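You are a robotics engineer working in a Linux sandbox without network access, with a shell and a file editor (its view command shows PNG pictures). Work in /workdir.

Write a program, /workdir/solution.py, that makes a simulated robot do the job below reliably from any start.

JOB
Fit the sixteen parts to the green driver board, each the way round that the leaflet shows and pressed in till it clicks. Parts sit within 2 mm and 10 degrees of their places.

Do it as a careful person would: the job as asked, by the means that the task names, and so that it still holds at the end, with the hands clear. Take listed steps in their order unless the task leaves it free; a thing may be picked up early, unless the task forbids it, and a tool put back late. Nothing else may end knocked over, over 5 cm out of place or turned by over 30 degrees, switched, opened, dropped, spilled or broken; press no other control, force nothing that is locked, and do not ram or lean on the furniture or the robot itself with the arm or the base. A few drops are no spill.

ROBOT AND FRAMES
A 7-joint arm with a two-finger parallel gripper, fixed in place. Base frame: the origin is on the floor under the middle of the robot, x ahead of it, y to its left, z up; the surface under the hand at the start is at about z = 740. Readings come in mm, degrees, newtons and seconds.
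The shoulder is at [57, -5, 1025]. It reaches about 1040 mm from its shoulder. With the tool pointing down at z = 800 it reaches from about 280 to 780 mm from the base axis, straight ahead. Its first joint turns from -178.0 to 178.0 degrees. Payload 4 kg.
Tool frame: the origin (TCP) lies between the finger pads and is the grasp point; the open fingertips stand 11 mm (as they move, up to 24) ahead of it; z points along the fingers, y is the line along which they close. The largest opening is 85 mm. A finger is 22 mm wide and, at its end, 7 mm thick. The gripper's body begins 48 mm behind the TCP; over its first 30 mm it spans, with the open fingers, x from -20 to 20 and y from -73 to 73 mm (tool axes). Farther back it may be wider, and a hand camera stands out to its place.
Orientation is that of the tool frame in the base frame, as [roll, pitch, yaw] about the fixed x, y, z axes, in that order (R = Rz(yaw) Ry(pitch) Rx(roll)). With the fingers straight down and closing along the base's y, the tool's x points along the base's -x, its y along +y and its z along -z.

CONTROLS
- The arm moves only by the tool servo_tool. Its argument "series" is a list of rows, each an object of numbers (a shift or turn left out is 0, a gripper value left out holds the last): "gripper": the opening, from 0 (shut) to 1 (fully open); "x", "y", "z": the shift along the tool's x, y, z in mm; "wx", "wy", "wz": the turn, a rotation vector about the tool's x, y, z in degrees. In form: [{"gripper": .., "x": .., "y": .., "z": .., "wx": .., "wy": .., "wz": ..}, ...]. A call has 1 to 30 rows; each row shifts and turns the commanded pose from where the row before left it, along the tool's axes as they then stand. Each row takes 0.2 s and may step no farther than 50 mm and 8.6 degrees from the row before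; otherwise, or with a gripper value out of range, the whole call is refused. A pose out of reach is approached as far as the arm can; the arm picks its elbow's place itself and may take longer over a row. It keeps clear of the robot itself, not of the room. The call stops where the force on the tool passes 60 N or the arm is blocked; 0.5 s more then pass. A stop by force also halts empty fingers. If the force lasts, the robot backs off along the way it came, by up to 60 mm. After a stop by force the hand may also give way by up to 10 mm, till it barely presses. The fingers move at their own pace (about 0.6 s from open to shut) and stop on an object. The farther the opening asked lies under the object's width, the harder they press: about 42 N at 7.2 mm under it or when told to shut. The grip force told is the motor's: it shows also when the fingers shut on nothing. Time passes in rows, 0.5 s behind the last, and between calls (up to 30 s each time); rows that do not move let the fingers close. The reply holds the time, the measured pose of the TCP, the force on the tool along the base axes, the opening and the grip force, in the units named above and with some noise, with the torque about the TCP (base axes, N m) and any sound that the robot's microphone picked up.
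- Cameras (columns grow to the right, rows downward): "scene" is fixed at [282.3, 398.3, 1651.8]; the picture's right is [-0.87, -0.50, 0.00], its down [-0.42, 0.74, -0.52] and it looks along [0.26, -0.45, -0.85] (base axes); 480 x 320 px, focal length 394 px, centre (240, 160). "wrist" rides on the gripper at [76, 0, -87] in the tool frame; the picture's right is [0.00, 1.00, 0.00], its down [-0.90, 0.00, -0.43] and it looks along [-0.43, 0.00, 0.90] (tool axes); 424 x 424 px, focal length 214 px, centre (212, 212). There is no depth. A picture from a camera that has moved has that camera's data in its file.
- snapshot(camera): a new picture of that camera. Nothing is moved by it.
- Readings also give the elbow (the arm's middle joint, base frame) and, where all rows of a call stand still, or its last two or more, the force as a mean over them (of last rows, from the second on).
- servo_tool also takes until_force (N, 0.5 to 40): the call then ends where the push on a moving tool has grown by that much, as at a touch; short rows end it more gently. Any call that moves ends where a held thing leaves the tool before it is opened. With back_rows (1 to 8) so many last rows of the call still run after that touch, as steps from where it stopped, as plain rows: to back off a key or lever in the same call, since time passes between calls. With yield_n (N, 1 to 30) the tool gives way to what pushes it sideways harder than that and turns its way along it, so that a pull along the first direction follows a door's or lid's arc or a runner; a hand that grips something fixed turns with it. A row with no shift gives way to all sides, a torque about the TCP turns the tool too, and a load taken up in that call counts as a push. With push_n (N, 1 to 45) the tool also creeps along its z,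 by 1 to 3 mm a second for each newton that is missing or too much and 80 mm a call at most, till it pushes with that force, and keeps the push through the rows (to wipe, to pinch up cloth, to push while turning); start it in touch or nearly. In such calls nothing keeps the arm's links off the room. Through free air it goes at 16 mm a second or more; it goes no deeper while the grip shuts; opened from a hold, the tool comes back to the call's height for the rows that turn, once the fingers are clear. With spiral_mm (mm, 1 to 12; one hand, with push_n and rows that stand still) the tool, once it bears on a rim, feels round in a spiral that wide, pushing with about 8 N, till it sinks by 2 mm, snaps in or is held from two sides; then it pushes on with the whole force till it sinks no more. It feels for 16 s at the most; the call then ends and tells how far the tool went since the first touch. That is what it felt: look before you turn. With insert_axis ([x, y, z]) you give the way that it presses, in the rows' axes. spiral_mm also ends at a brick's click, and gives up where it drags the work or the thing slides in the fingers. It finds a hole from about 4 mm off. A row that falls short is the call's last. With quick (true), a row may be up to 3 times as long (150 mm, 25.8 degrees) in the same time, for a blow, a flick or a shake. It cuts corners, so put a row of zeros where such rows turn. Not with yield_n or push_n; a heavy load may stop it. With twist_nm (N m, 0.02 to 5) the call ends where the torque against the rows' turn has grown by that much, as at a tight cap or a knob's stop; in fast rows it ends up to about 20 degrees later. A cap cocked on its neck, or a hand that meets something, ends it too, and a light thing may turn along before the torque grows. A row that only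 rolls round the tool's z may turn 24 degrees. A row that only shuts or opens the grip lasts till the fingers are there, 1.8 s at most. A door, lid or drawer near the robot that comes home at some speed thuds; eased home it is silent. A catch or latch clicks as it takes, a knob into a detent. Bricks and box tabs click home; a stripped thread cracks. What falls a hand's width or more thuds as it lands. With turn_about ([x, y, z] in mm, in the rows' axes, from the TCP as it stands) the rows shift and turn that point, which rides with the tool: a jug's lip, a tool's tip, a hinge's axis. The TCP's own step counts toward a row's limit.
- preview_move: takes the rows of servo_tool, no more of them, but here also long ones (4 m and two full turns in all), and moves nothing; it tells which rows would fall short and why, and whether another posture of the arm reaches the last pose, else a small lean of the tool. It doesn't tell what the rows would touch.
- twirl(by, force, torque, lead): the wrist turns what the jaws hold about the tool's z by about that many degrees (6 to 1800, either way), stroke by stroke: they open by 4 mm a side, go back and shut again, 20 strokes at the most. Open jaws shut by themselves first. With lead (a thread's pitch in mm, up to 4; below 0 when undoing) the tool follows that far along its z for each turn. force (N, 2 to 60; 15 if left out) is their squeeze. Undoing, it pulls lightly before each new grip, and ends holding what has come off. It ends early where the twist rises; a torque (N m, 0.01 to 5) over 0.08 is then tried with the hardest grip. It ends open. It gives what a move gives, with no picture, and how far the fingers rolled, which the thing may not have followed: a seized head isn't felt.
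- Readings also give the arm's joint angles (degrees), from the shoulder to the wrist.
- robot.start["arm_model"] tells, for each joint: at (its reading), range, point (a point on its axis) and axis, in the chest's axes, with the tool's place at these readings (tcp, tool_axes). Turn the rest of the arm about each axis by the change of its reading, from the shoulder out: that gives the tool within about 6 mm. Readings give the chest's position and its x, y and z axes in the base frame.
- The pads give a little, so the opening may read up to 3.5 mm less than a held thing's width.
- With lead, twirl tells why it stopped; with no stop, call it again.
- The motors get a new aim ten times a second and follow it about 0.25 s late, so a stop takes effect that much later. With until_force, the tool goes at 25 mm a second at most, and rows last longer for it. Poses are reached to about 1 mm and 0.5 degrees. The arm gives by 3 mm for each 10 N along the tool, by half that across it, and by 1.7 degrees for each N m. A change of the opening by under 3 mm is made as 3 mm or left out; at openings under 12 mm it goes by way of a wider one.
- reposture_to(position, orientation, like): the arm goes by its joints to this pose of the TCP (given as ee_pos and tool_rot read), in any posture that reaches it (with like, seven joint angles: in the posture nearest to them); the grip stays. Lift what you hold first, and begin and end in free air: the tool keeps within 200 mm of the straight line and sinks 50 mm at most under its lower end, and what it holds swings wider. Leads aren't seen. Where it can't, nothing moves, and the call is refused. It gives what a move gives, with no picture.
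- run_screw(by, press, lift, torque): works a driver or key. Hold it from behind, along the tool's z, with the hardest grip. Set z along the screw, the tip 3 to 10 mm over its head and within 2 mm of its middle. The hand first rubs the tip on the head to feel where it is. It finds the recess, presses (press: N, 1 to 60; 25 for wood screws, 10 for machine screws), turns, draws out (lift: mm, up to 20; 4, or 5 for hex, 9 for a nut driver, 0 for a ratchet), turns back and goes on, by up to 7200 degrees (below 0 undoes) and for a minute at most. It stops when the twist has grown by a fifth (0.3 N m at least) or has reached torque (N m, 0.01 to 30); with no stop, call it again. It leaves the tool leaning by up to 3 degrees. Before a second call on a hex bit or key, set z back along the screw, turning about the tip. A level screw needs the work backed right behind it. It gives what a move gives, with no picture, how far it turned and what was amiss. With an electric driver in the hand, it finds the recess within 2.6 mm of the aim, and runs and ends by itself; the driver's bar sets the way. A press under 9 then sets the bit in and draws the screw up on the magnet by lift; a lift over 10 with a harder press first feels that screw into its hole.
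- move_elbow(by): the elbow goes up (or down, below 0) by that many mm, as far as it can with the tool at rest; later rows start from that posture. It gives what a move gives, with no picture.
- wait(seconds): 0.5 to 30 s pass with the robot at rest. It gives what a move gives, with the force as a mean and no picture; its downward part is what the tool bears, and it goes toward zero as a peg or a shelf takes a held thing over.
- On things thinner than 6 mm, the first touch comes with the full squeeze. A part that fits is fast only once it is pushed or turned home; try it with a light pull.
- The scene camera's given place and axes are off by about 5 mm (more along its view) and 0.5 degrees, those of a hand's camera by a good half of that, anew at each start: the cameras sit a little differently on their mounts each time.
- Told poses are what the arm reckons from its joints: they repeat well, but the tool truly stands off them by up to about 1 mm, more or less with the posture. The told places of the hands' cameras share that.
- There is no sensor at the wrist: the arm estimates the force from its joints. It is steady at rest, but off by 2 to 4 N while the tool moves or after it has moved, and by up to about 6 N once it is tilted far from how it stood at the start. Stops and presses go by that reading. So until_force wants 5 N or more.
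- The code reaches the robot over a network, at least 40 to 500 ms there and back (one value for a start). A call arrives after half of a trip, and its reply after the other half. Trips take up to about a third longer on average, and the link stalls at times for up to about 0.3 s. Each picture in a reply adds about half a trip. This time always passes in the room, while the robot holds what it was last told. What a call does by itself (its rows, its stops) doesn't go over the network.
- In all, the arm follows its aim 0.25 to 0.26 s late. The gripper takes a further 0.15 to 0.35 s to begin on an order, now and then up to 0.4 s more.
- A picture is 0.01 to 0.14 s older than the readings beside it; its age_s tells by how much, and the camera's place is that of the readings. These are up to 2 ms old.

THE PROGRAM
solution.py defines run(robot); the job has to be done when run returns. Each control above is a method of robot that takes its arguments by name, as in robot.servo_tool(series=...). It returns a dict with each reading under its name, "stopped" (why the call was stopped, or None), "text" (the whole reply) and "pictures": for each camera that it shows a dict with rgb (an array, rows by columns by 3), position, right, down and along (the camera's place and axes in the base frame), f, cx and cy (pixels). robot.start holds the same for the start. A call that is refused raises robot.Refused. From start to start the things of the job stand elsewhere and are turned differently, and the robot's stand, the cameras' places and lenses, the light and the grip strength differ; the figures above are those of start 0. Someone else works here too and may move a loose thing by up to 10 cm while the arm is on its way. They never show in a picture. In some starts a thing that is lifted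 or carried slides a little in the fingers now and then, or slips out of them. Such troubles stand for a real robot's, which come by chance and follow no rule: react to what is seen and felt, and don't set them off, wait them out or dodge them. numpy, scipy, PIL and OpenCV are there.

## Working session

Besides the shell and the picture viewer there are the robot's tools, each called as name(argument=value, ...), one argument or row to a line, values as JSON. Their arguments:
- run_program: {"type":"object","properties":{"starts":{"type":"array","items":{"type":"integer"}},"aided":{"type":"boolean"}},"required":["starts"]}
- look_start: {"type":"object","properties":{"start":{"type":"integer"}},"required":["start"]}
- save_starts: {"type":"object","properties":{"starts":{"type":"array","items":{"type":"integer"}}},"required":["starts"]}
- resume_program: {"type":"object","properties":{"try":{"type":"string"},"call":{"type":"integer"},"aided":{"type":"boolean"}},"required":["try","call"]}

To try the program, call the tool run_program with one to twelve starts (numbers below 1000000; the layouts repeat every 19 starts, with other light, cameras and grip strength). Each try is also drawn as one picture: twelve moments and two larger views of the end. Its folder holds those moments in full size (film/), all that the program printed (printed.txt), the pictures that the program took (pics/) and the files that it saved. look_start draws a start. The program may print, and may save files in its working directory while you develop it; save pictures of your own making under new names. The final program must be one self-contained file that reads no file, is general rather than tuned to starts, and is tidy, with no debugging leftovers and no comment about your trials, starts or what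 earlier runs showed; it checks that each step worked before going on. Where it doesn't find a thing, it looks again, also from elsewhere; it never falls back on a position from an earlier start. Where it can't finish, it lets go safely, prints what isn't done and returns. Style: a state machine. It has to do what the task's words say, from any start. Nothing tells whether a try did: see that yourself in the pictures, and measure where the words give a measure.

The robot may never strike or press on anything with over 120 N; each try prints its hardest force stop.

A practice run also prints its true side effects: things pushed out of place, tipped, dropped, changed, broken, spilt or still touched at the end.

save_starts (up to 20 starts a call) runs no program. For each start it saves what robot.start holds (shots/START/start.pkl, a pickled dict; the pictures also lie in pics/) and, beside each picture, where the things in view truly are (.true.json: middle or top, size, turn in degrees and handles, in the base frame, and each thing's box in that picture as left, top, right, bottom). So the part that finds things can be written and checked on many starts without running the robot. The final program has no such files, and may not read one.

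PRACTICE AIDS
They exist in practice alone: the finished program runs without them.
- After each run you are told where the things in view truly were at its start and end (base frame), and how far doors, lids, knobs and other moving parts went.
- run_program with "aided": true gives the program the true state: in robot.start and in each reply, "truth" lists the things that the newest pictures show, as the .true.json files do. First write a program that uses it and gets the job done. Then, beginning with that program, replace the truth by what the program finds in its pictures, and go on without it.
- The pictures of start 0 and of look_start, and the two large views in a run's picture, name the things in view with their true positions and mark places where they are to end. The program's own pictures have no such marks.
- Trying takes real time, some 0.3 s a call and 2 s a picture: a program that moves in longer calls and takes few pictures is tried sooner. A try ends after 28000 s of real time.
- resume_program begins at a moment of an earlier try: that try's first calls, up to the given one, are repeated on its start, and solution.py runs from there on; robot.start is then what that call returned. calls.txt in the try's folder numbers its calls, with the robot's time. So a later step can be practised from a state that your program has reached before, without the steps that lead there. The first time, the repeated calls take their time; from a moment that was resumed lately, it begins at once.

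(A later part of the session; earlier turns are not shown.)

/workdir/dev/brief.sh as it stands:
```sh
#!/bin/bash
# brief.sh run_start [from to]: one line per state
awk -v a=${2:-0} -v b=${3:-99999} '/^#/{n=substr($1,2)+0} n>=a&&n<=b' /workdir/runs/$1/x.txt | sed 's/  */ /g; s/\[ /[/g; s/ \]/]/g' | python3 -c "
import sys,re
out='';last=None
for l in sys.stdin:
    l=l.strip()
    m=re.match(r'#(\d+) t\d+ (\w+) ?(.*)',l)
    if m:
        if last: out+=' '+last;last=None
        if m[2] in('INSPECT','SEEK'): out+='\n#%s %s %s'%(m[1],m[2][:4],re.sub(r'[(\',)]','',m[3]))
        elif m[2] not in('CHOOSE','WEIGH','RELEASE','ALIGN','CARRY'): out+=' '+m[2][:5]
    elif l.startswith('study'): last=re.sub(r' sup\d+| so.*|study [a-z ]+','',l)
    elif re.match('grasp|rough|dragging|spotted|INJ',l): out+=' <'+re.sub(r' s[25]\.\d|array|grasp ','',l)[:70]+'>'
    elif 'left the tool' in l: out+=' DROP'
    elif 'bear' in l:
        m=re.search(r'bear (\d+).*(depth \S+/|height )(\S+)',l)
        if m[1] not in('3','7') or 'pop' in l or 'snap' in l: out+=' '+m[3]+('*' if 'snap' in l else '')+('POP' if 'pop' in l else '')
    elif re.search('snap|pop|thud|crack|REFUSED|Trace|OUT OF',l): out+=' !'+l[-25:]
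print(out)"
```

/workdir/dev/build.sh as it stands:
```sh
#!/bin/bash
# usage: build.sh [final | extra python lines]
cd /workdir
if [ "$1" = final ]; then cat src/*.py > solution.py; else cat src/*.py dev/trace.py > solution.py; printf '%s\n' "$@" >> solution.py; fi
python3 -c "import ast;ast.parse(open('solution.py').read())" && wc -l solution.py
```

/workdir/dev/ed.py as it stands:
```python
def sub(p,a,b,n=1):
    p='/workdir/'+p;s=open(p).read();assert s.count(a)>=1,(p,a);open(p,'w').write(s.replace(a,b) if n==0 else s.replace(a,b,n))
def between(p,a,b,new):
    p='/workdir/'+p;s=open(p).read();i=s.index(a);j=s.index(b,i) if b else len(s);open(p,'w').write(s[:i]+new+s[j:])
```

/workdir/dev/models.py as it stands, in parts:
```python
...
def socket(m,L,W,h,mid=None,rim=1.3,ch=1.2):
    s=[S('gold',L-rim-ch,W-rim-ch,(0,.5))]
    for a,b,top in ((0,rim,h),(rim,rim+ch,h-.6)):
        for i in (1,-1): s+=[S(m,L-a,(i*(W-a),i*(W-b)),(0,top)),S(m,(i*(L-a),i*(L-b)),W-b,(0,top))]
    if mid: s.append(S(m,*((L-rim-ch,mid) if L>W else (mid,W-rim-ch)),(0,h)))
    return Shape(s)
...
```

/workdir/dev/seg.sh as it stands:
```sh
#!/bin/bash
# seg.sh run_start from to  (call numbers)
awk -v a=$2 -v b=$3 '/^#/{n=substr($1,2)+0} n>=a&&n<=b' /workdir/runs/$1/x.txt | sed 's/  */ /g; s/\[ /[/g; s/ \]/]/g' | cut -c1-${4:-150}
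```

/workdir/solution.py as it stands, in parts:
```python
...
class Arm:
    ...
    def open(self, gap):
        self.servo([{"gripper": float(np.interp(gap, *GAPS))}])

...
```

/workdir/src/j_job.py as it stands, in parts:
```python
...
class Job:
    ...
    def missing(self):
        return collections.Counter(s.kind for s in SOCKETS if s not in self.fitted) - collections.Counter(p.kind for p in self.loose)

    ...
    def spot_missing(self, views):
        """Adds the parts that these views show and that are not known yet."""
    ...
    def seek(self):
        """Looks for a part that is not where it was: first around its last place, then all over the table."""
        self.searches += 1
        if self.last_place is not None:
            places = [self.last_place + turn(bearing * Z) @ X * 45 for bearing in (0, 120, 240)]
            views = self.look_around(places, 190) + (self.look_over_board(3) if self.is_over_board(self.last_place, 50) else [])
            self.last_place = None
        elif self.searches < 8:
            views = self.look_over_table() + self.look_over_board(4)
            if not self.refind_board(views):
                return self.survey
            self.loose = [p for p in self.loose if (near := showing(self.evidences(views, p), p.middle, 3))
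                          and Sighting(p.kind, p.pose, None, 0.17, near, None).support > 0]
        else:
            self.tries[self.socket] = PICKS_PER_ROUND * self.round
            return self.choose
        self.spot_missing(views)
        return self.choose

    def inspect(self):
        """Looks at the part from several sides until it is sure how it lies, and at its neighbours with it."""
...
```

```bash
cd /workdir && dev/seg.sh 030_start6 358 500 190 | head -80; python3 dev/ins.py 028 2>&1 | tail -30
```

```text
#358 t557 INSPECT ('driver', 4)
 study driver 2 [514.4 311.4 759.7] tilt94 sup391 mis0.47 lead0.46 so0.98
 study plug 2 [521.1 258.6 759.6] tilt0 sup549 mis0.12 lead0.18 so1.00
 study driver 3 [514. 311.1 760.2] tilt95 sup398 mis0.48 lead0.61 so0.99
 study driver 4 [514.2 311.2 759.9] tilt94 sup398 mis0.44 lead0.61 so0.98
#371 t572 PICK 
 grasp 9.0 w15.1 s5.0 tilt+42
 #375 seen [-0.6 0.4 -0.] sup81 mis0.71
 at grip: planned gap 2.0 now 3.0 sunk 0.7/0.8
 grip ask13.6 gap15.6 f4.1
 grip ask0.0 gap15.6 f29.4
#382 t588 WEIGH 
 #383 hand [-0.9 -0.1 0.3] [0.1 0.5 -0.2] gap 15.6
#383 t588 CARRY 
 #386 hand [-0.6 -0.1 -0.4] [-0.1 0. 0.] gap 15.6
 local [0.3 -0.1 0.1] [0.1 0. 0.1] n9 mis0.21
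 offset [-0.4 -1.1 30.2] [0.4 0.2 0.]
#386 t593 ALIGN 
 #388 hand [-0.5 -0.1 -0.4] [-0.2 0. 0.2] gap 15.6
 local [0.3 -0.1 0.1] [0.1 0. 0.] n9 mis0.31
 offset [-0.6 0.1 5.] [0. 0.4 0.2]
#392 t601 INSERT 
 #394 bear 5 [0.1 -0.1] depth 4.4/5.1 [0.1 0.3 0.2] F [-0.2 -1. 5.6] g15.6 
 #395 bear 17 [1.6 -0.5] depth 2.6/3.3 [0.3 0.5 -0.3] F [0.5 -4.1 17.7] g15.6 tip4.3 
 #396 bear 24 [1.6 -0.4] depth 2.7/3.3 [0.5 0.4 -0.3] F [0.1 -4.4 24.] g15.6 tip4.3 
 #397 bear 31 [1.6 -0.3] depth 2.8/3.4 [0.8 0.5 -0.2] F [-0.4 -5. 32.6] g15.6 tip4.3 
 #398 bear 7 [0.2 0.4] depth 4.6/5.2 [0.3 0.2 0.1] F [-4.9 -1.3 7.8] g15.6 
 #402 hand [-0.5 -0.1 -0.4] [-0.2 0.3 0.1] gap 15.6
 local [0.6 -0.1 0.] [0.1 0. 0.] n9 mis0.27
 offset [0.9 -0.1 5.1] [-0.4 0.3 0.2]
#402 t620 ALIGN 
 #404 hand [-0.4 -0.1 -0.4] [-0.3 0.4 0.2] gap 15.6
 local [0.3 0.4 0.2] [0.2 0. -0.] n9 mis0.38
 offset [0.2 0.6 4.2] [-0. 0.3 -0.3]
#405 t623 INSERT 
 #407 bear 5 [-0.6 -0.1] depth 3.8/4.4 [1.8 0.5 -0.2] F [-2.3 -3.6 3.3] g15.6 
 #408 bear 17 [1. -0.6] depth 2.8/3.4 [2. 0.5 -0.4] F [-0.4 -6.5 17.9] g15.6 tip4.3 
 #409 bear 24 [1. -0.5] depth 2.8/3.4 [2.2 0.5 -0.4] F [-0.6 -7. 24.1] g15.6 tip4.3 
 #410 bear 31 [0.7 -0.] depth 3.3/3.9 [2.3 0.6 -0.2] F [-1.3 -7.6 32.1] g15.6 tip4.3 
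 #411 bear 7 [-0.6 0.7] depth 4.8/5.4 [1.8 0.5 -0.] F [-5.1 -5.1 6.9] g15.6 
#411 t639 RELEASE 
#415 t645 VERIFY 
 local [0.2 0.8 0.2] [0.1 0. -0.1] n9 mis0.29
 #417 seen [-0. -0.2 -2.8] [9.7 1.8 -2.3] sup-171 mis0.36
#417 t646 PRESS 
 #420 servo [484. 19.5 815.] F [0.9 0.7 0.4] gap 0.0 stopped in row 5: TOUCH 
 #421 bear 6 height 5.9 F [-0.4 -1.1 6.4] g0.0 
 #422 bear 3 height 6.1 F [-0.7 -0.1 3.] g0.0 
#425 t659 VERIFY 
 local [0.2 0.2 0.2] [0.2 0.2 -0.] n9 mis0.14
 #428 seen [0.2 -0.1 -4.4] [-8.5 -3.5 1.] sup-26 mis0.51
 study driver 3 [485.3 13.2 780.7] tilt94 sup215 mis0.49 lead0.65 so1.00
#435 t674 INSPECT ('driver', 4)
 study driver 2 [485.3 13. 780.4] tilt94 sup155 mis0.63 lead0.26 so0.98
 spotted [('driver', [858, 287, 748])]
 study driver 3 [485.2 12.9 780.5] tilt94 sup143 mis0.55 lead0.34 so0.99
 study driver 4 [485.2 12.9 780.5] tilt94 sup149 mis0.46 lead0.48 so0.99
 study driver 5 [485.2 12.9 780.5] tilt94 sup154 mis0.49 lead0.46 so0.99
 cannot [457.5 76.1 816.1] +0 [-33.1 65.5 -81.8 111.4 -110.5 -74.1 95.8] -> [521.1 -26.6 825.1] -29 row 8, 9, 10, 11, 12, 13, 14, 15, 16 (row 8: joint 7 at its end (1 is at
 study driver 6 [485.3 12.9 780.5] tilt94 sup145 mis0.46 lead0.49 so0.99
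#456 t710 PICK 
 grasp 9.5 w15.1 s5.0 tilt-42
 #459 seen [-0.1 -0.1 0.1] sup62 mis0.47
 at grip: planned gap 0.7 now -0.3 sunk -0.0/0.1
 grip ask13.6 gap20.1 f19.4
 grip ask0.0 gap20.1 f29.9
#466 t726 WEIGH 
 #467 hand [0.1 0.1 0.1] [-0.7 0.3 0.8] gap 15.6
#467 t726 CARRY 
 #471 hand [4.8 0.3 -2.3] [-0.6 0.5 0.8] gap 15.6
 local [-4.1 -0.2 -0.2] [0. 0. -0.3] n7 mis0.17
#472 t733 RESURVEY 
 #478 servo [533.3 -125.4 777.3] F [-0.4 -1.6 -1.1] gap 15.6 stopped in row 7: TOUCH 
 board 4 [-4.1 -0.9 -0.3] [-0.2 0.1 -0.4] mis0.15
#494 t754 CHOOSE 
#494 t754 INSPECT ('driver', 4)
 study driver 2 [838.5 263.5 736.9] tilt69 sup-187 mis0.11 lead0.01 so0.00
     15#380 w15t-8 4.2 4.2 4.3 h1.8 P*
     15#431 w15t+0 4.4 4.4 4.5 h1.6 P*
     15#595 w15t+0 4.3 4.5 4.5 h1.7 P*
     15#712 w15t+0 5.0 5.1 5.2 h1.2 P*
     17#348 w15t+0 3.7 3.8 3.9 h2.2 P*
     17#397 w20t+9 4.3 4.3 4.4 h1.8 P*
     17#452 w15t-1 3.9 4.0 4.1 h2.2 P*
     17#503 w20t+1 3.5 3.5 3.6 h2.1 P*
     3#392 w15t+0 4.2 4.3 4.3 h1.7 P*
     3#439 w15t+1 3.6 3.7 3.7 h2.0 P*
     3#532 w15t+7 4.5 4.6 4.7 h1.6 P*
     5#425 w15t+0 4.7 4.8 4.9 h1.4 P*
     5#521 w15t+0 4.9 4.9 5.0 h1.5 P*
plug 31 gripped clicks 23 at stage Counter({3: 12, 2: 7, 5: 2, 4: 2}) d8 0.9 pre [-17.6   2.2   3.7]
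     14#709 w16t+0 1.0 1.0 1.3
     14#764 w13t+1 0.5 0.7 0.9
     14#826 w13t+0 1.1 0.9 1.1
     15#804 w16t+0 1.1 1.2 1.5
     3#585 w16t+0 1.7 1.9 2.1 2.5
     3#840 w16t+0 0.3 0.3 0.4
     5#628 w13t-1 1.6 1.7 2.0 2.3 h4.7 
     5#734 w13t+0 0.5 0.4 0.8
yellow fuse 6 gripped clicks 6 at stage Counter({3: 4, 2: 2}) d8 0.8 pre [0.3 2.2 3. ]
red fuse 7 gripped clicks 5 at stage Counter({3: 3, 2: 2}) d8 0.6 pre [-0.5  1.6  3.1]
     12#1056 w19t+51 -1.3 -1.1 0.0 4.1
     14#975 w19t+51 0.7 0.8 2.4 2.7 h-11.1
relay 15 gripped clicks 12 at stage Counter({3: 11, 2: 1}) d8 0.7 pre [-0.2  2.6  3.8]
     14#1151 w28t+15 -0.4 1.2 1.3
     3#1130 w12t+0 1.0 1.1 1.2
     5#988 w12t-8 1.1 1.2 1.4
```

```bash
cd /workdir && python3 - <<'E'
exec(open('dev/ed.py').read())
p='src/j_job.py'
sub(p,"""        self.spot_missing(views)
        return self.choose

    def inspect(self):""","""        self.spot_missing(views)
        return self.seek if self.searches == 1 and self.missing()[self.socket.kind] else self.choose

    def inspect(self):""")
E
mkdir -p bak/031 && cp src/*.py bak/031/ && dev/build.sh "BUDGET=7500" && python3 -c "import ast;ast.parse(open('solution.py').read())" && wc -l solution.py && free -m
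```

```text
2444 solution.py
2444 solution.py
               total        used        free      shared  buff/cache   available
Mem:            3984         423        2918          13         884        3561
Swap:              0           0           0
```

run_program(
  starts=[4,6,7,8,10,11,13,16],
  aided=true,
)

```text
start 4: the program ran to its end; ended at 4952 s after 2715 calls; force stops 0; side effects: none; picture: runs/031_start4/film.png
truly, at the start (base frame, mm): driver board middle [539.0, -31.0, 759.0], turned 9.0 degrees; controller module middle [776.0, 132.0, 759.0], turned -130.0 degrees; pulse timer chip middle [781.0, 272.0, 754.0], turned -72.0 degrees; power module middle [785.0, -82.0, 759.0], turned 15.0 degrees; capacitor middle [712.0, -307.0, 763.0], turned -96.0 degrees; motor driver middle [767.0, 11.0, 759.0], turned 7.0 degrees; terminal plug middle [717.0, 226.0, 765.0], turned -134.0 degrees; motor driver middle [556.0, 114.0, 762.0], turned 0.0 degrees; terminal plug middle [480.0, 233.0, 750.0], turned 42.0 degrees; motor driver middle [572.0, 329.0, 750.0], turned -59.0 degrees; terminal plug middle [608.0, 362.0, 750.0], turned -170.0 degrees; motor driver middle [473.0, 157.0, 750.0], turned -74.0 degrees; terminal plug middle [525.0, 274.0, 755.0], turned -96.0 degrees; relay middle [742.0, -161.0, 765.0], turned 37.0 degrees; red fuse middle [602.0, -223.0, 757.0], turned -5.0 degrees; relay middle [528.0, -309.0, 765.0], turned 50.0 degrees
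truly, at the end (base frame, mm): driver board middle [539.0, -31.0, 759.0], turned 9.0 degrees; pulse timer chip middle [507.0, 9.0, 770.0], turned 9.0 degrees; power module middle [564.0, 18.0, 777.0], turned 9.0 degrees; capacitor middle [615.0, 28.0, 781.0], turned 6.0 degrees; motor driver middle [452.0, -54.0, 774.0], turned 8.0 degrees; terminal plug middle [538.0, -86.0, 775.0], turned 9.0 degrees; motor driver middle [531.0, -42.0, 776.0], turned 9.0 degrees; terminal plug middle [459.0, -99.0, 775.0], turned 9.0 degrees; motor driver middle [570.0, -36.0, 776.0], turned 9.0 degrees; terminal plug middle [577.0, -80.0, 776.0], turned 9.0 degrees; motor driver middle [491.0, -48.0, 775.0], turned 8.0 degrees; terminal plug middle [498.0, -92.0, 775.0], turned 9.0 degrees; relay middle [621.0, -36.0, 782.0], turned -171.0 degrees; red fuse middle [602.0, -7.0, 775.0], turned -171.0 degrees; relay middle [627.0, -71.0, 783.0], turned -171.0 degrees; yellow fuse middle [630.0, -2.0, 776.0], turned -171.0 degrees
All sixteen parts are fitted.
MB 391 fitted 16 calls 2715 pics 840 real 5692 cpu 345 sim 4952 fails {2: 1, 14: 1}

start 6: the program ran to its end; ended at 1955 s after 1279 calls; force stops 0; side effects: none; picture: runs/031_start6/film.png
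truly, at the start (base frame, mm): driver board middle [566.0, 57.0, 760.0], turned 20.0 degrees; controller module middle [771.0, 145.0, 756.0], turned 154.0 degrees; pulse timer chip middle [664.0, 399.0, 745.0], turned 131.0 degrees; power module middle [756.0, 33.0, 759.0], turned 34.0 degrees; capacitor middle [617.0, -91.0, 757.0], turned 85.0 degrees; motor driver middle [842.0, 204.0, 747.0], turned -165.0 degrees; terminal plug middle [661.0, 258.0, 765.0], turned 86.0 degrees; motor driver middle [790.0, 250.0, 759.0], turned -80.0 degrees; terminal plug middle [631.0, 277.0, 765.0], turned 154.0 degrees; motor driver middle [510.0, 200.0, 759.0], turned 86.0 degrees; terminal plug middle [579.0, 351.0, 759.0], turned 76.0 degrees; motor driver middle [532.0, 313.0, 762.0], turned 102.0 degrees; terminal plug middle [521.0, 258.0, 759.0], turned -163.0 degrees; relay middle [676.0, -128.0, 765.0], turned -58.0 degrees; red fuse middle [514.0, -147.0, 751.0], turned 26.0 degrees; relay middle [528.0, -226.0, 765.0], turned -124.0 degrees
truly, at the end (base frame, mm): driver board middle [568.0, 57.0, 760.0], turned 20.0 degrees; controller module middle [474.0, 70.0, 772.0], turned 20.0 degrees; pulse timer chip middle [528.0, 90.0, 770.0], turned 19.0 degrees; power module middle [583.0, 110.0, 776.0], turned 20.0 degrees; capacitor middle [631.0, 129.0, 781.0], turned 15.0 degrees; motor driver middle [599.0, 58.0, 777.0], turned 21.0 degrees; terminal plug middle [502.0, -25.0, 774.0], turned 20.0 degrees; motor driver middle [561.0, 44.0, 776.0], turned 20.0 degrees; terminal plug middle [577.0, 2.0, 775.0], turned 20.0 degrees; motor driver middle [486.0, 17.0, 775.0], turned 19.0 degrees; terminal plug middle [615.0, 16.0, 776.0], turned 20.0 degrees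; motor driver middle [524.0, 31.0, 775.0], turned 20.0 degrees; terminal plug middle [540.0, -11.0, 775.0], turned 20.0 degrees; relay middle [649.0, 68.0, 783.0], turned 20.0 degrees; red fuse middle [625.0, 93.0, 775.0], turned -160.0 degrees; relay middle [661.0, 34.0, 783.0], turned -160.0 degrees
All sixteen parts are fitted.
MB 393 fitted 16 calls 1276 pics 348 real 2507 cpu 163 sim 1955 fails {5: 1, 7: 1}

start 7: the program ran to its end; ended at 2198 s after 1439 calls; force stops 0; side effects: none; picture: runs/031_start7/film.png
truly, at the start (base frame, mm): driver board middle [590.0, 88.0, 761.0], turned 24.0 degrees; controller module middle [663.0, 280.0, 762.0], turned -65.0 degrees; pulse timer chip middle [658.0, 429.0, 750.0], turned -86.0 degrees; power module middle [743.0, -79.0, 759.0], turned 3.0 degrees; capacitor middle [729.0, -276.0, 757.0], turned 180.0 degrees; motor driver middle [782.0, 207.0, 759.0], turned -126.0 degrees; terminal plug middle [783.0, 337.0, 755.0], turned 95.0 degrees; motor driver middle [715.0, 398.0, 763.0], turned -172.0 degrees; terminal plug middle [570.0, 328.0, 765.0], turned -123.0 degrees; motor driver middle [487.0, 364.0, 747.0], turned -120.0 degrees; terminal plug middle [473.0, 300.0, 750.0], turned -107.0 degrees; motor driver middle [620.0, 408.0, 759.0], turned -53.0 degrees; terminal plug middle [524.0, 379.0, 759.0], turned -173.0 degrees; relay middle [761.0, 1.0, 765.0], turned -69.0 degrees; red fuse middle [521.0, -126.0, 751.0], turned -90.0 degrees; relay middle [646.0, -230.0, 771.0], turned 7.0 degrees
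truly, at the end (base frame, mm): driver board middle [591.0, 87.0, 761.0], turned 24.0 degrees; controller module middle [497.0, 94.0, 774.0], turned 24.0 degrees; pulse timer chip middle [549.0, 117.0, 773.0], turned 24.0 degrees; power module middle [603.0, 140.0, 777.0], turned 24.0 degrees; capacitor middle [649.0, 163.0, 782.0], turned 22.0 degrees; motor driver middle [512.0, 42.0, 777.0], turned 24.0 degrees; terminal plug middle [640.0, 49.0, 776.0], turned 24.0 degrees; motor driver middle [622.0, 90.0, 777.0], turned 24.0 degrees; terminal plug middle [530.0, 0.0, 776.0], turned 23.0 degrees; motor driver middle [586.0, 74.0, 777.0], turned 23.0 degrees; terminal plug middle [567.0, 17.0, 777.0], turned 24.0 degrees; motor driver middle [549.0, 58.0, 777.0], turned 23.0 degrees; terminal plug middle [604.0, 33.0, 776.0], turned 24.0 degrees; relay middle [672.0, 103.0, 783.0], turned -157.0 degrees; red fuse middle [646.0, 127.0, 776.0], turned -156.0 degrees; relay middle [686.0, 70.0, 783.0], turned 24.0 degrees
All sixteen parts are fitted.
MB 394 fitted 16 calls 1436 pics 352 real 2798 cpu 195 sim 2197 fails {2: 1, 5: 1, 6: 1, 12: 1, 13: 2}

start 8: the program ran to its end; ended at 2324 s after 1276 calls; force stops 0; side effects: none; picture: runs/031_start8/film.png
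truly, at the start (base frame, mm): driver board middle [597.0, -60.0, 760.0], turned 180.0 degrees; controller module middle [757.0, 51.0, 756.0], turned -165.0 degrees; pulse timer chip middle [640.0, 63.0, 754.0], turned 172.0 degrees; power module middle [767.0, -61.0, 759.0], turned -139.0 degrees; capacitor middle [480.0, -268.0, 748.0], turned 176.0 degrees; motor driver middle [831.0, 92.0, 747.0], turned 179.0 degrees; terminal plug middle [565.0, 163.0, 759.0], turned 143.0 degrees; motor driver middle [797.0, 308.0, 759.0], turned -72.0 degrees; terminal plug middle [604.0, 286.0, 765.0], turned 79.0 degrees; motor driver middle [590.0, 198.0, 765.0], turned -68.0 degrees; terminal plug middle [571.0, 301.0, 765.0], turned 146.0 degrees; motor driver middle [531.0, 287.0, 759.0], turned -106.0 degrees; terminal plug middle [577.0, 359.0, 759.0], turned -7.0 degrees; relay middle [756.0, -162.0, 771.0], turned -1.0 degrees; red fuse middle [568.0, -174.0, 751.0], turned -115.0 degrees; relay middle [629.0, -354.0, 746.0], turned 11.0 degrees
truly, at the end (base frame, mm): driver board middle [598.0, -59.0, 760.0], turned 180.0 degrees; controller module middle [680.0, -103.0, 774.0], turned 180.0 degrees; pulse timer chip middle [624.0, -103.0, 772.0], turned 179.0 degrees; power module middle [565.0, -103.0, 776.0], turned 179.0 degrees; capacitor middle [514.0, -104.0, 780.0], turned -178.0 degrees; motor driver middle [648.0, -49.0, 777.0], turned 179.0 degrees; terminal plug middle [688.0, -5.0, 776.0], turned 180.0 degrees; motor driver middle [568.0, -49.0, 776.0], turned -180.0 degrees; terminal plug middle [647.0, -4.0, 776.0], turned 180.0 degrees; motor driver middle [688.0, -50.0, 777.0], turned -180.0 degrees; terminal plug middle [608.0, -4.0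, 776.0], turned 180.0 degrees; motor driver middle [608.0, -49.0, 776.0], turned 180.0 degrees; terminal plug middle [568.0, -4.0, 775.0], turned 180.0 degrees; relay middle [517.0, -40.0, 781.0], turned 0.0 degrees; red fuse middle [531.0, -73.0, 774.0], turned 0.0 degrees; relay middle [518.0, -4.0, 781.0], turned 0.0 degrees
All sixteen parts are fitted.
MB 392 fitted 16 calls 1270 pics 317 real 2934 cpu 138 sim 2323 fails {11: 1, 12: 2}

start 10: the program ran to its end; ended at 1445 s after 967 calls; force stops 0; side effects: none; picture: runs/031_start10/film.png
truly, at the start (base frame, mm): driver board middle [587.0, -12.0, 760.0], turned -166.0 degrees; controller module middle [740.0, 166.0, 762.0], turned -84.0 degrees; pulse timer chip middle [649.0, 254.0, 760.0], turned -83.0 degrees; power module middle [749.0, -245.0, 765.0], turned 0.0 degrees; capacitor middle [658.0, -322.0, 763.0], turned 24.0 degrees; motor driver middle [794.0, 163.0, 759.0], turned 107.0 degrees; terminal plug middle [778.0, 194.0, 759.0], turned 168.0 degrees; motor driver middle [705.0, 309.0, 759.0], turned 141.0 degrees; terminal plug middle [597.0, 285.0, 765.0], turned 21.0 degrees; motor driver middle [598.0, 159.0, 765.0], turned -16.0 degrees; terminal plug middle [505.0, 156.0, 759.0], turned -133.0 degrees; motor driver middle [474.0, 221.0, 750.0], turned 170.0 degrees; terminal plug middle [523.0, 204.0, 759.0], turned 43.0 degrees; relay middle [793.0, 63.0, 765.0], turned 25.0 degrees; red fuse middle [644.0, -336.0, 757.0], turned 119.0 degrees; relay middle [630.0, -187.0, 765.0], turned -15.0 degrees
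truly, at the end (base frame, mm): driver board middle [588.0, -12.0, 760.0], turned -166.0 degrees; controller module middle [679.0, -34.0, 774.0], turned -166.0 degrees; pulse timer chip middle [624.0, -48.0, 772.0], turned -166.0 degrees; power module middle [568.0, -62.0, 775.0], turned -166.0 degrees; capacitor middle [518.0, -77.0, 780.0], turned -169.0 degrees; motor driver middle [634.0, 10.0, 777.0], turned -167.0 degrees; terminal plug middle [623.0, 54.0, 777.0], turned -166.0 degrees; motor driver middle [556.0, -9.0, 776.0], turned -166.0 degrees; terminal plug middle [546.0, 34.0, 775.0], turned -166.0 degrees; motor driver middle [673.0, 20.0, 777.0], turned -167.0 degrees; terminal plug middle [662.0, 63.0, 776.0], turned -165.0 degrees; motor driver middle [595.0, 0.0, 776.0], turned -165.0 degrees; terminal plug middle [584.0, 44.0, 776.0], turned -165.0 degrees; relay middle [497.0, 21.0, 781.0], turned -166.0 degrees; red fuse middle [527.0, -42.0, 774.0], turned 14.0 degrees; relay middle [506.0, -14.0, 781.0], turned 14.0 degrees
All sixteen parts are fitted.
MB 379 fitted 16 calls 967 pics 266 real 1917 cpu 109 sim 1444 fails {2: 1}

start 11: the program ran to its end; ended at 2568 s after 1499 calls; force stops 0; side effects: none; picture: runs/031_start11/film.png
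truly, at the start (base frame, mm): driver board middle [590.0, 86.0, 761.0], turned -90.0 degrees; controller module middle [773.0, 16.0, 756.0], turned 93.0 degrees; pulse timer chip middle [696.0, 295.0, 760.0], turned 168.0 degrees; power module middle [770.0, -80.0, 759.0], turned 9.0 degrees; capacitor middle [828.0, -281.0, 748.0], turned 177.0 degrees; motor driver middle [735.0, 12.0, 759.0], turned -17.0 degrees; terminal plug middle [640.0, 234.0, 765.0], turned -115.0 degrees; motor driver middle [792.0, 378.0, 759.0], turned -149.0 degrees; terminal plug middle [593.0, 407.0, 755.0], turned 0.0 degrees; motor driver middle [527.0, 258.0, 759.0], turned -144.0 degrees; terminal plug middle [614.0, 456.0, 750.0], turned 133.0 degrees; motor driver middle [440.0, 320.0, 747.0], turned 118.0 degrees; terminal plug middle [615.0, 316.0, 765.0], turned 180.0 degrees; relay middle [705.0, 60.0, 765.0], turned -125.0 degrees; red fuse middle [703.0, -256.0, 758.0], turned 0.0 degrees; relay middle [529.0, -119.0, 765.0], turned -90.0 degrees
truly, at the end (base frame, mm): driver board middle [590.0, 86.0, 761.0], turned -90.0 degrees; controller module middle [634.0, 169.0, 774.0], turned -90.0 degrees; pulse timer chip middle [634.0, 111.0, 772.0], turned -90.0 degrees; power module middle [634.0, 53.0, 778.0], turned -90.0 degrees; capacitor middle [636.0, 2.0, 782.0], turned -88.0 degrees; motor driver middle [580.0, 176.0, 777.0], turned -90.0 degrees; terminal plug middle [535.0, 175.0, 776.0], turned -90.0 degrees; motor driver middle [580.0, 56.0, 777.0], turned -90.0 degrees; terminal plug middle [535.0, 95.0, 777.0], turned -89.0 degrees; motor driver middle [580.0, 136.0, 777.0], turned -90.0 degrees; terminal plug middle [535.0, 55.0, 776.0], turned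 -90.0 degrees; motor driver middle [580.0, 96.0, 777.0], turned -89.0 degrees; terminal plug middle [535.0, 135.0, 777.0], turned -90.0 degrees; relay middle [572.0, 5.0, 783.0], turned 90.0 degrees; red fuse middle [604.0, 20.0, 776.0], turned 90.0 degrees; relay middle [536.0, 5.0, 783.0], turned -90.0 degrees
All sixteen parts are fitted.
MB 394 fitted 16 calls 1499 pics 392 real 3193 cpu 183 sim 2568 fails {3: 1, 12: 4, 14: 1}

start 13: the program ran to its end; ended at 2350 s after 1314 calls; force stops 0; side effects: none; picture: runs/031_start13/film.png
truly, at the start (base frame, mm): driver board middle [579.0, -82.0, 760.0], turned -16.0 degrees; controller module middle [771.0, 114.0, 756.0], turned 62.0 degrees; pulse timer chip middle [668.0, 307.0, 756.0], turned -62.0 degrees; power module middle [762.0, -30.0, 759.0], turned 33.0 degrees; capacitor middle [642.0, -405.0, 755.0], turned 157.0 degrees; motor driver middle [707.0, 109.0, 759.0], turned -51.0 degrees; terminal plug middle [746.0, 282.0, 765.0], turned -115.0 degrees; motor driver middle [526.0, 52.0, 759.0], turned 178.0 degrees; terminal plug middle [606.0, 333.0, 750.0], turned 88.0 degrees; motor driver middle [510.0, 287.0, 759.0], turned -77.0 degrees; terminal plug middle [603.0, 312.0, 755.0], turned 172.0 degrees; motor driver middle [551.0, 350.0, 747.0], turned 56.0 degrees; terminal plug middle [581.0, 225.0, 765.0], turned -19.0 degrees; relay middle [794.0, -255.0, 765.0], turned -54.0 degrees; red fuse middle [598.0, -385.0, 751.0], turned 113.0 degrees; relay middle [708.0, -303.0, 771.0], turned 112.0 degrees
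truly, at the end (base frame, mm): driver board middle [580.0, -82.0, 760.0], turned -15.0 degrees; controller module middle [512.0, -18.0, 772.0], turned -16.0 degrees; pulse timer chip middle [567.0, -33.0, 771.0], turned -15.0 degrees; power module middle [623.0, -48.0, 777.0], turned -16.0 degrees; capacitor middle [672.0, -60.0, 782.0], turned -20.0 degrees; motor driver middle [529.0, -78.0, 775.0], turned -15.0 degrees; terminal plug middle [556.0, -132.0, 775.0], turned -15.0 degrees; motor driver middle [490.0, -68.0, 775.0], turned -15.0 degrees; terminal plug middle [594.0, -143.0, 776.0], turned -16.0 degrees; motor driver middle [567.0, -89.0, 776.0], turned -16.0 degrees; terminal plug middle [517.0, -122.0, 775.0], turned -15.0 degrees; motor driver middle [606.0, -100.0, 776.0], turned -15.0 degrees; terminal plug middle [478.0, -111.0, 774.0], turned -15.0 degrees; relay middle [643.0, -155.0, 782.0], turned 164.0 degrees; red fuse middle [647.0, -86.0, 775.0], turned 165.0 degrees; relay middle [652.0, -121.0, 782.0], turned -15.0 degrees
All sixteen parts are fitted.
MB 393 fitted 16 calls 1314 pics 306 real 2956 cpu 178 sim 2349 fails {2: 2, 4: 1}

start 16: the program ran to its end; ended at 1653 s after 975 calls; force stops 0; side effects: none; picture: runs/031_start16/film.png
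truly, at the start (base frame, mm): driver board middle [525.0, 12.0, 759.0], turned 150.0 degrees; controller module middle [711.0, 122.0, 756.0], turned 29.0 degrees; pulse timer chip middle [708.0, 269.0, 760.0], turned 11.0 degrees; power module middle [769.0, -129.0, 762.0], turned 28.0 degrees; capacitor middle [627.0, -164.0, 763.0], turned -155.0 degrees; motor driver middle [793.0, -82.0, 759.0], turned -104.0 degrees; terminal plug middle [647.0, 236.0, 765.0], turned -73.0 degrees; motor driver middle [640.0, 333.0, 765.0], turned 38.0 degrees; terminal plug middle [624.0, 383.0, 750.0], turned -57.0 degrees; motor driver middle [474.0, 288.0, 747.0], turned -173.0 degrees; terminal plug middle [601.0, 406.0, 746.0], turned 152.0 degrees; motor driver middle [531.0, 316.0, 759.0], turned -145.0 degrees; terminal plug middle [554.0, 214.0, 765.0], turned 121.0 degrees; relay middle [722.0, -71.0, 765.0], turned 43.0 degrees; red fuse middle [614.0, -318.0, 754.0], turned -122.0 degrees; relay middle [547.0, -279.0, 765.0], turned 66.0 degrees
truly, at the end (base frame, mm): driver board middle [524.0, 12.0, 759.0], turned 150.0 degrees; controller module middle [574.0, -67.0, 774.0], turned 150.0 degrees; pulse timer chip middle [525.0, -39.0, 772.0], turned 151.0 degrees; power module middle [474.0, -11.0, 774.0], turned 151.0 degrees; capacitor middle [427.0, 13.0, 778.0], turned 150.0 degrees; motor driver middle [572.0, -4.0, 777.0], turned 150.0 degrees; terminal plug middle [594.0, 35.0, 777.0], turned 150.0 degrees; motor driver middle [502.0, 35.0, 775.0], turned 150.0 degrees; terminal plug middle [560.0, 54.0, 776.0], turned 150.0 degrees; motor driver middle [607.0, -24.0, 778.0], turned 151.0 degrees; terminal plug middle [524.0, 75.0, 776.0],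 turned 150.0 degrees; motor driver middle [537.0, 16.0, 776.0], turned 151.0 degrees; terminal plug middle [629.0, 15.0, 778.0], turned 151.0 degrees; relay middle [462.0, 67.0, 780.0], turned -30.0 degrees; red fuse middle [459.0, 32.0, 773.0], turned -30.0 degrees; relay middle [480.0, 98.0, 780.0], turned -30.0 degrees
All sixteen parts are fitted.
MB 379 fitted 16 calls 975 pics 239 real 2002 cpu 112 sim 1653 fails {12: 1, 14: 2, 15: 1}
```

```bash
cd /workdir && ls runs/031_start4 | head -20; dev/brief.sh 031_start4 | cut -c1-230 | head -90
```

```text
calls.txt
ev.pkl
film
film.png
pics
printed.txt
solution.py
x.txt
 SURVE <spotted [('relay', [743, -160, 766]), ('power ', [785, -82, 760]), ('r>
#61 INSP controller 0 3 [775.9 132.6 758.7] tilt21 mis0.31 lead0.45 PICK <6.7 w45.5 tilt-8> INSER -2.6 2.6 5.9* VERIF
#107 INSP chip 1 3 [781.1 272.7 753.7] tilt0 mis0.37 lead0.13 PICK <4.7 w35.6 tilt+14> INSER 2.0 3.6 7.0* VERIF
#153 INSP capacitor 2 4 [712.2 -306.5 762.6] tilt89 mis0.17 lead0.12 PICK <13.6 w15.6 tilt+8> STAGE
#192 INSP capacitor 2 6 [543.5 -190. 757.6] tilt90 mis0.32 lead0.14 PICK <7.7 w15.6 tilt-45>
#217 INSP capacitor 2 6 [543.1 -189.7 756.8] tilt90 mis0.30 lead0.13 PICK <6.2 w15.6 tilt-45> INSER 2.7 7.5* VERIF
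#278 INSP power module 3 3 [784.7 -80.9 758.6] tilt0 mis0.27 lead0.54 PICK <2.3 w20.3 tilt+7> INSER 1.5 2.7 5.6* VERIF
#326 INSP driver 4 6 [556.1 115.1 762.2] tilt20 mis0.56 lead0.85 PICK <2.2 w15.1 tilt+20> DROP LOST
#373 SEEK driver 4 <spotted [('driver', [401, -129, 748])]>
#396 INSP driver 4 3 [767. 12.4 758.] tilt0 mis0.40 lead0.70 PICK <2.6 w15.1 tilt+0> INSER 2.0 5.9 6.0 6.0 5.8 VERIF PRESS 4.7 -0.1* VERIF
#458 INSP driver 5 6 [401.6 -129. 747.5] tilt106 mis0.50 lead0.69 PICK <27.3 w20.1 tilt-5> STAGE
#510 INSP driver 5 6 [538.6 -189.8 756.4] tilt106 mis0.54 lead0.62 PICK <27.1 w20.1 tilt+1> STAGE
#553 INSP driver 5 6 [538.6 -191.4 756.6] tilt106 mis0.49 lead0.57 PICK <27.1 w20.1 tilt+1> STAGE
#598 INSP driver 5 3 [538.7 -191.1 757.] tilt106 mis0.41 lead0.46 PICK <27.1 w20.1 tilt+1> STAGE
#631 INSP driver 5 6 [538.1 -190.4 756.5] tilt106 mis0.52 lead0.57 PICK <27.2 w20.1 tilt-3> STAGE
#675 INSP driver 5 3 [538. -190.6 756.4] tilt106 mis0.45 lead0.55 PICK <27.1 w20.1 tilt-2> STAGE
#704 INSP driver 5 3 [538.5 -190.4 756.3] tilt106 mis0.34 lead0.53 PICK <27.2 w20.1 tilt-2> STAGE
#733 INSP driver 5 3 [538.4 -190.4 756.1] tilt106 mis0.32 lead0.52 PICK <27.2 w20.1 tilt+2> STAGE
#765 INSP driver 5 6 [538. -190. 755.4] tilt107 mis0.57 lead0.59 PICK <27.2 w20.1 tilt+3> STAGE
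#811 INSP driver 5 6 [538.1 -190.6 755.3] tilt107 mis0.51 lead0.61 PICK <27.1 w20.1 tilt-2> STAGE
#856 INSP driver 5 3 [538.5 -192. 756.3] tilt106 mis0.45 lead0.51 PICK <27.1 w20.1 tilt-1> STAGE
#886 INSP driver 5 6 [537.5 -190.6 755.8] tilt107 mis0.57 lead0.54 PICK <27.1 w20.1 tilt+2> STAGE
#932 INSP driver 5
#932 INSP driver 6 4 [538.7 -190.5 755.3] tilt107 mis0.45 lead0.50 PICK <27.2 w20.1 tilt-2> STAGE
#968 INSP driver 6 3 [538.7 -191.5 755.6] tilt105 mis0.41 lead0.49 PICK <27.2 w20.1 tilt+2> STAGE
#1002 INSP driver 6 3 [538.5 -190.4 755.9] tilt106 mis0.45 lead0.54 PICK <27.1 w20.1 tilt-2> STAGE
#1036 INSP driver 6 3 [537.9 -191.9 757.] tilt106 mis0.40 lead0.56 PICK <27.1 w20.1 tilt-2> STAGE
#1066 INSP driver 6 3 [538.7 -190.5 756.8] tilt107 mis0.44 lead0.52 PICK <27.1 w20.1 tilt+2> STAGE
#1099 INSP driver 6 6 [538.2 -190.6 756.1] tilt105 mis0.53 lead0.53 PICK <27.1 w20.1 tilt-1> STAGE
#1145 INSP driver 6 3 [538.6 -190.7 757.2] tilt107 mis0.40 lead0.53 PICK <27.1 w20.1 tilt+2> STAGE
#1177 INSP driver 6 6 [537.9 -190.7 756.3] tilt106 mis0.49 lead0.62 PICK <27.1 w20.1 tilt-1> STAGE
#1222 INSP driver 6 6 [538.6 -191. 756.8] tilt106 mis0.50 lead0.54 PICK <27.1 w20.1 tilt+1> STAGE
#1271 INSP driver 6 4 [537.7 -190.6 756.2] tilt106 mis0.44 lead0.46 PICK <27.1 w20.1 tilt+1> STAGE
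#1308 INSP driver 6 4 [538.2 -190.3 756.4] tilt107 mis0.42 lead0.52 PICK <27.1 w20.1 tilt+2> STAGE
#1346 INSP driver 6 3 [539.2 -191.6 756.4] tilt106 mis0.45 lead0.48 PICK <27.1 w20.1 tilt+2> STAGE
#1378 INSP driver 6
#1378 INSP driver 7 6 [538.2 -190.7 755.2] tilt106 mis0.53 lead0.64 PICK <27.1 w20.1 tilt+2> STAGE
#1432 INSP driver 7 6 [539. -190.7 756.3] tilt106 mis0.57 lead0.57 PICK <27.1 w20.1 tilt+1> STAGE
#1477 INSP driver 7 6 [538.4 -190.5 756.4] tilt107 mis0.48 lead0.55 PICK <27.1 w20.1 tilt-2> STAGE
#1527 INSP driver 7 3 [538.6 -190.6 756.4] tilt106 mis0.33 lead0.70 PICK <27.1 w20.1 tilt-1> STAGE
#1555 INSP driver 7 3 [537.7 -190.6 756.7] tilt106 mis0.40 lead0.52 PICK <27.1 w20.1 tilt+2> STAGE
#1588 INSP driver 7 6 [538.1 -190.8 755.4] tilt107 mis0.53 lead0.60 PICK <27.2 w20.1 tilt-3> STAGE
#1629 INSP driver 7 3 [538.5 -191.7 755.8] tilt107 mis0.44 lead0.52 PICK <27.1 w20.1 tilt+2> STAGE
#1661 INSP driver 7 3 [538.3 -190.2 756.2] tilt106 mis0.44 lead0.43 PICK <27.1 w20.1 tilt-1> STAGE
#1692 INSP driver 7 6 [539. -190.3 756.6] tilt106 mis0.54 lead0.58 PICK <27.2 w20.1 tilt+2> STAGE
#1737 INSP driver 7 6 [537.9 -190.1 755.8] tilt107 mis0.56 lead0.60 PICK <27.1 w20.1 tilt-2> STAGE
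#1780 INSP driver 7 3 [538.4 -189.5 755.5] tilt106 mis0.35 lead0.50 PICK <27.2 w20.1 tilt-2> STAGE
#1808 INSP driver 7 3 [538.2 -191.4 755.5] tilt107 mis0.44 lead0.55 PICK <27.1 w20.1 tilt-2> STAGE
#1836 INSP driver 7
#1836 INSP plug 8 3 [479.1 233. 749.4] tilt0 mis0.17 lead0.15 PICK <1.5 w12.6 tilt+0> DROP LOST
#1862 SEEK plug 8 <spotted [('plug', [480, 90, 747])]>
#1890 INSP plug 8 3 [481.8 89.2 745.8] tilt91 mis0.19 lead0.15 PICK <13.4 w15.6 tilt+2> STAGE
#1924 INSP plug 8 3 [575.5 160.4 760.4] tilt90 mis0.23 lead0.23 PICK <6.0 w15.6 tilt+60> INSER -2.6 -1.9 0.2 0.3 INSER -1.5 0.1 5.8* VERIF
#1989 INSP plug 9 3 [525.2 273.9 754.7] tilt90 mis0.18 lead0.13 PICK <5.9 w15.6 tilt+60> INSER 1.7 2.8 4.1 5.9* VERIF
#2037 INSP plug 10 3 [716.7 227.6 764.3] tilt0 mis0.14 lead0.20 PICK <1.6 w12.6 tilt-7> DROP PUT_A LOST
#2060 SEEK plug 10 <spotted [('plug', [716, 228, 767])]>
#2070 INSP plug 10 3 [716.2 227.2 764.2] tilt0 mis0.20 lead0.13 PICK <1.6 w12.6 tilt-7> INSER 1.2 1.8 1.9 6.6* VERIF
#2119 INSP plug 11 5 [607.3 362.4 748.9] tilt0 mis0.21 lead0.14 PICK <1.5 w15.6 tilt+0> INSER -0.3 1.9 5.6* VERIF
#2185 INSP yellow fuse 12 6 [526.8 -241.5 750.3] tilt87 mis0.43 lead0.25 PICK <9.8 w18.8 tilt+34> INSER 0.8 3.1 6.6* VERIF
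#2233 INSP red fuse 13 6 [601.5 -220.8 756.5] tilt87 mis0.31 lead0.35 PICK <9.7 w18.8 tilt-42> INSER 1.2 1.5 8.6* VERIF
#2282 INSP relay 14 3 [741.6 -159.5 763.4] tilt0 mis0.27 lead0.84 PICK <1.2 w12.5 tilt-7> INSER 1.2 1.7 1.7 2.9 7.3 VERIF 3 [620.1 -34.7 784.4] tilt14 mis0.22 lead0.29
#2343 INSP relay 14 6 [620.2 -35.1 785.6] tilt15 mis0.34 lead1.01 PICK <1.6 w12.5 tilt+0> INSER 1.2 3.1 6.2* VERIF
#2402 INSP relay 15 3 [528.2 -308.4 764.4] tilt0 mis0.22 lead0.79 PICK <1.0 w12.5 tilt+0> INSER 0.7 2.1 4.2 6.8* VERIF REVIE
#2461 INSP driver 5 6 [472.9 157. 750.2] tilt1 mis0.51 lead0.98 PICK <1.8 w15.1 tilt+1> INSER 4.8 3.7 3.7 5.1 VERIF PRESS 1.0 0.6* VERIF
#2533 INSP driver 6 6 [538.8 -191.5 756.] tilt106 mis0.54 lead0.55 PICK <19.0 w20.1 tilt-46> STAGE
#2576 INSP driver 6 6 [542.4 -205.6 758.] tilt0 mis0.58 lead0.90 PICK <1.8 w15.1 tilt+0> INSER 5.8 5.9 6.0 6.0 VERIF PRESS 0.8 -0.4* VERIF
#2641 INSP driver 7 6 [571.5 329.2 749.3] tilt1 mis0.49 lead1.00 PICK <4.2 w20.1 tilt+7> INSER 6.5 6.8 6.8 7.2* VERIF REVIE LEAVE
```

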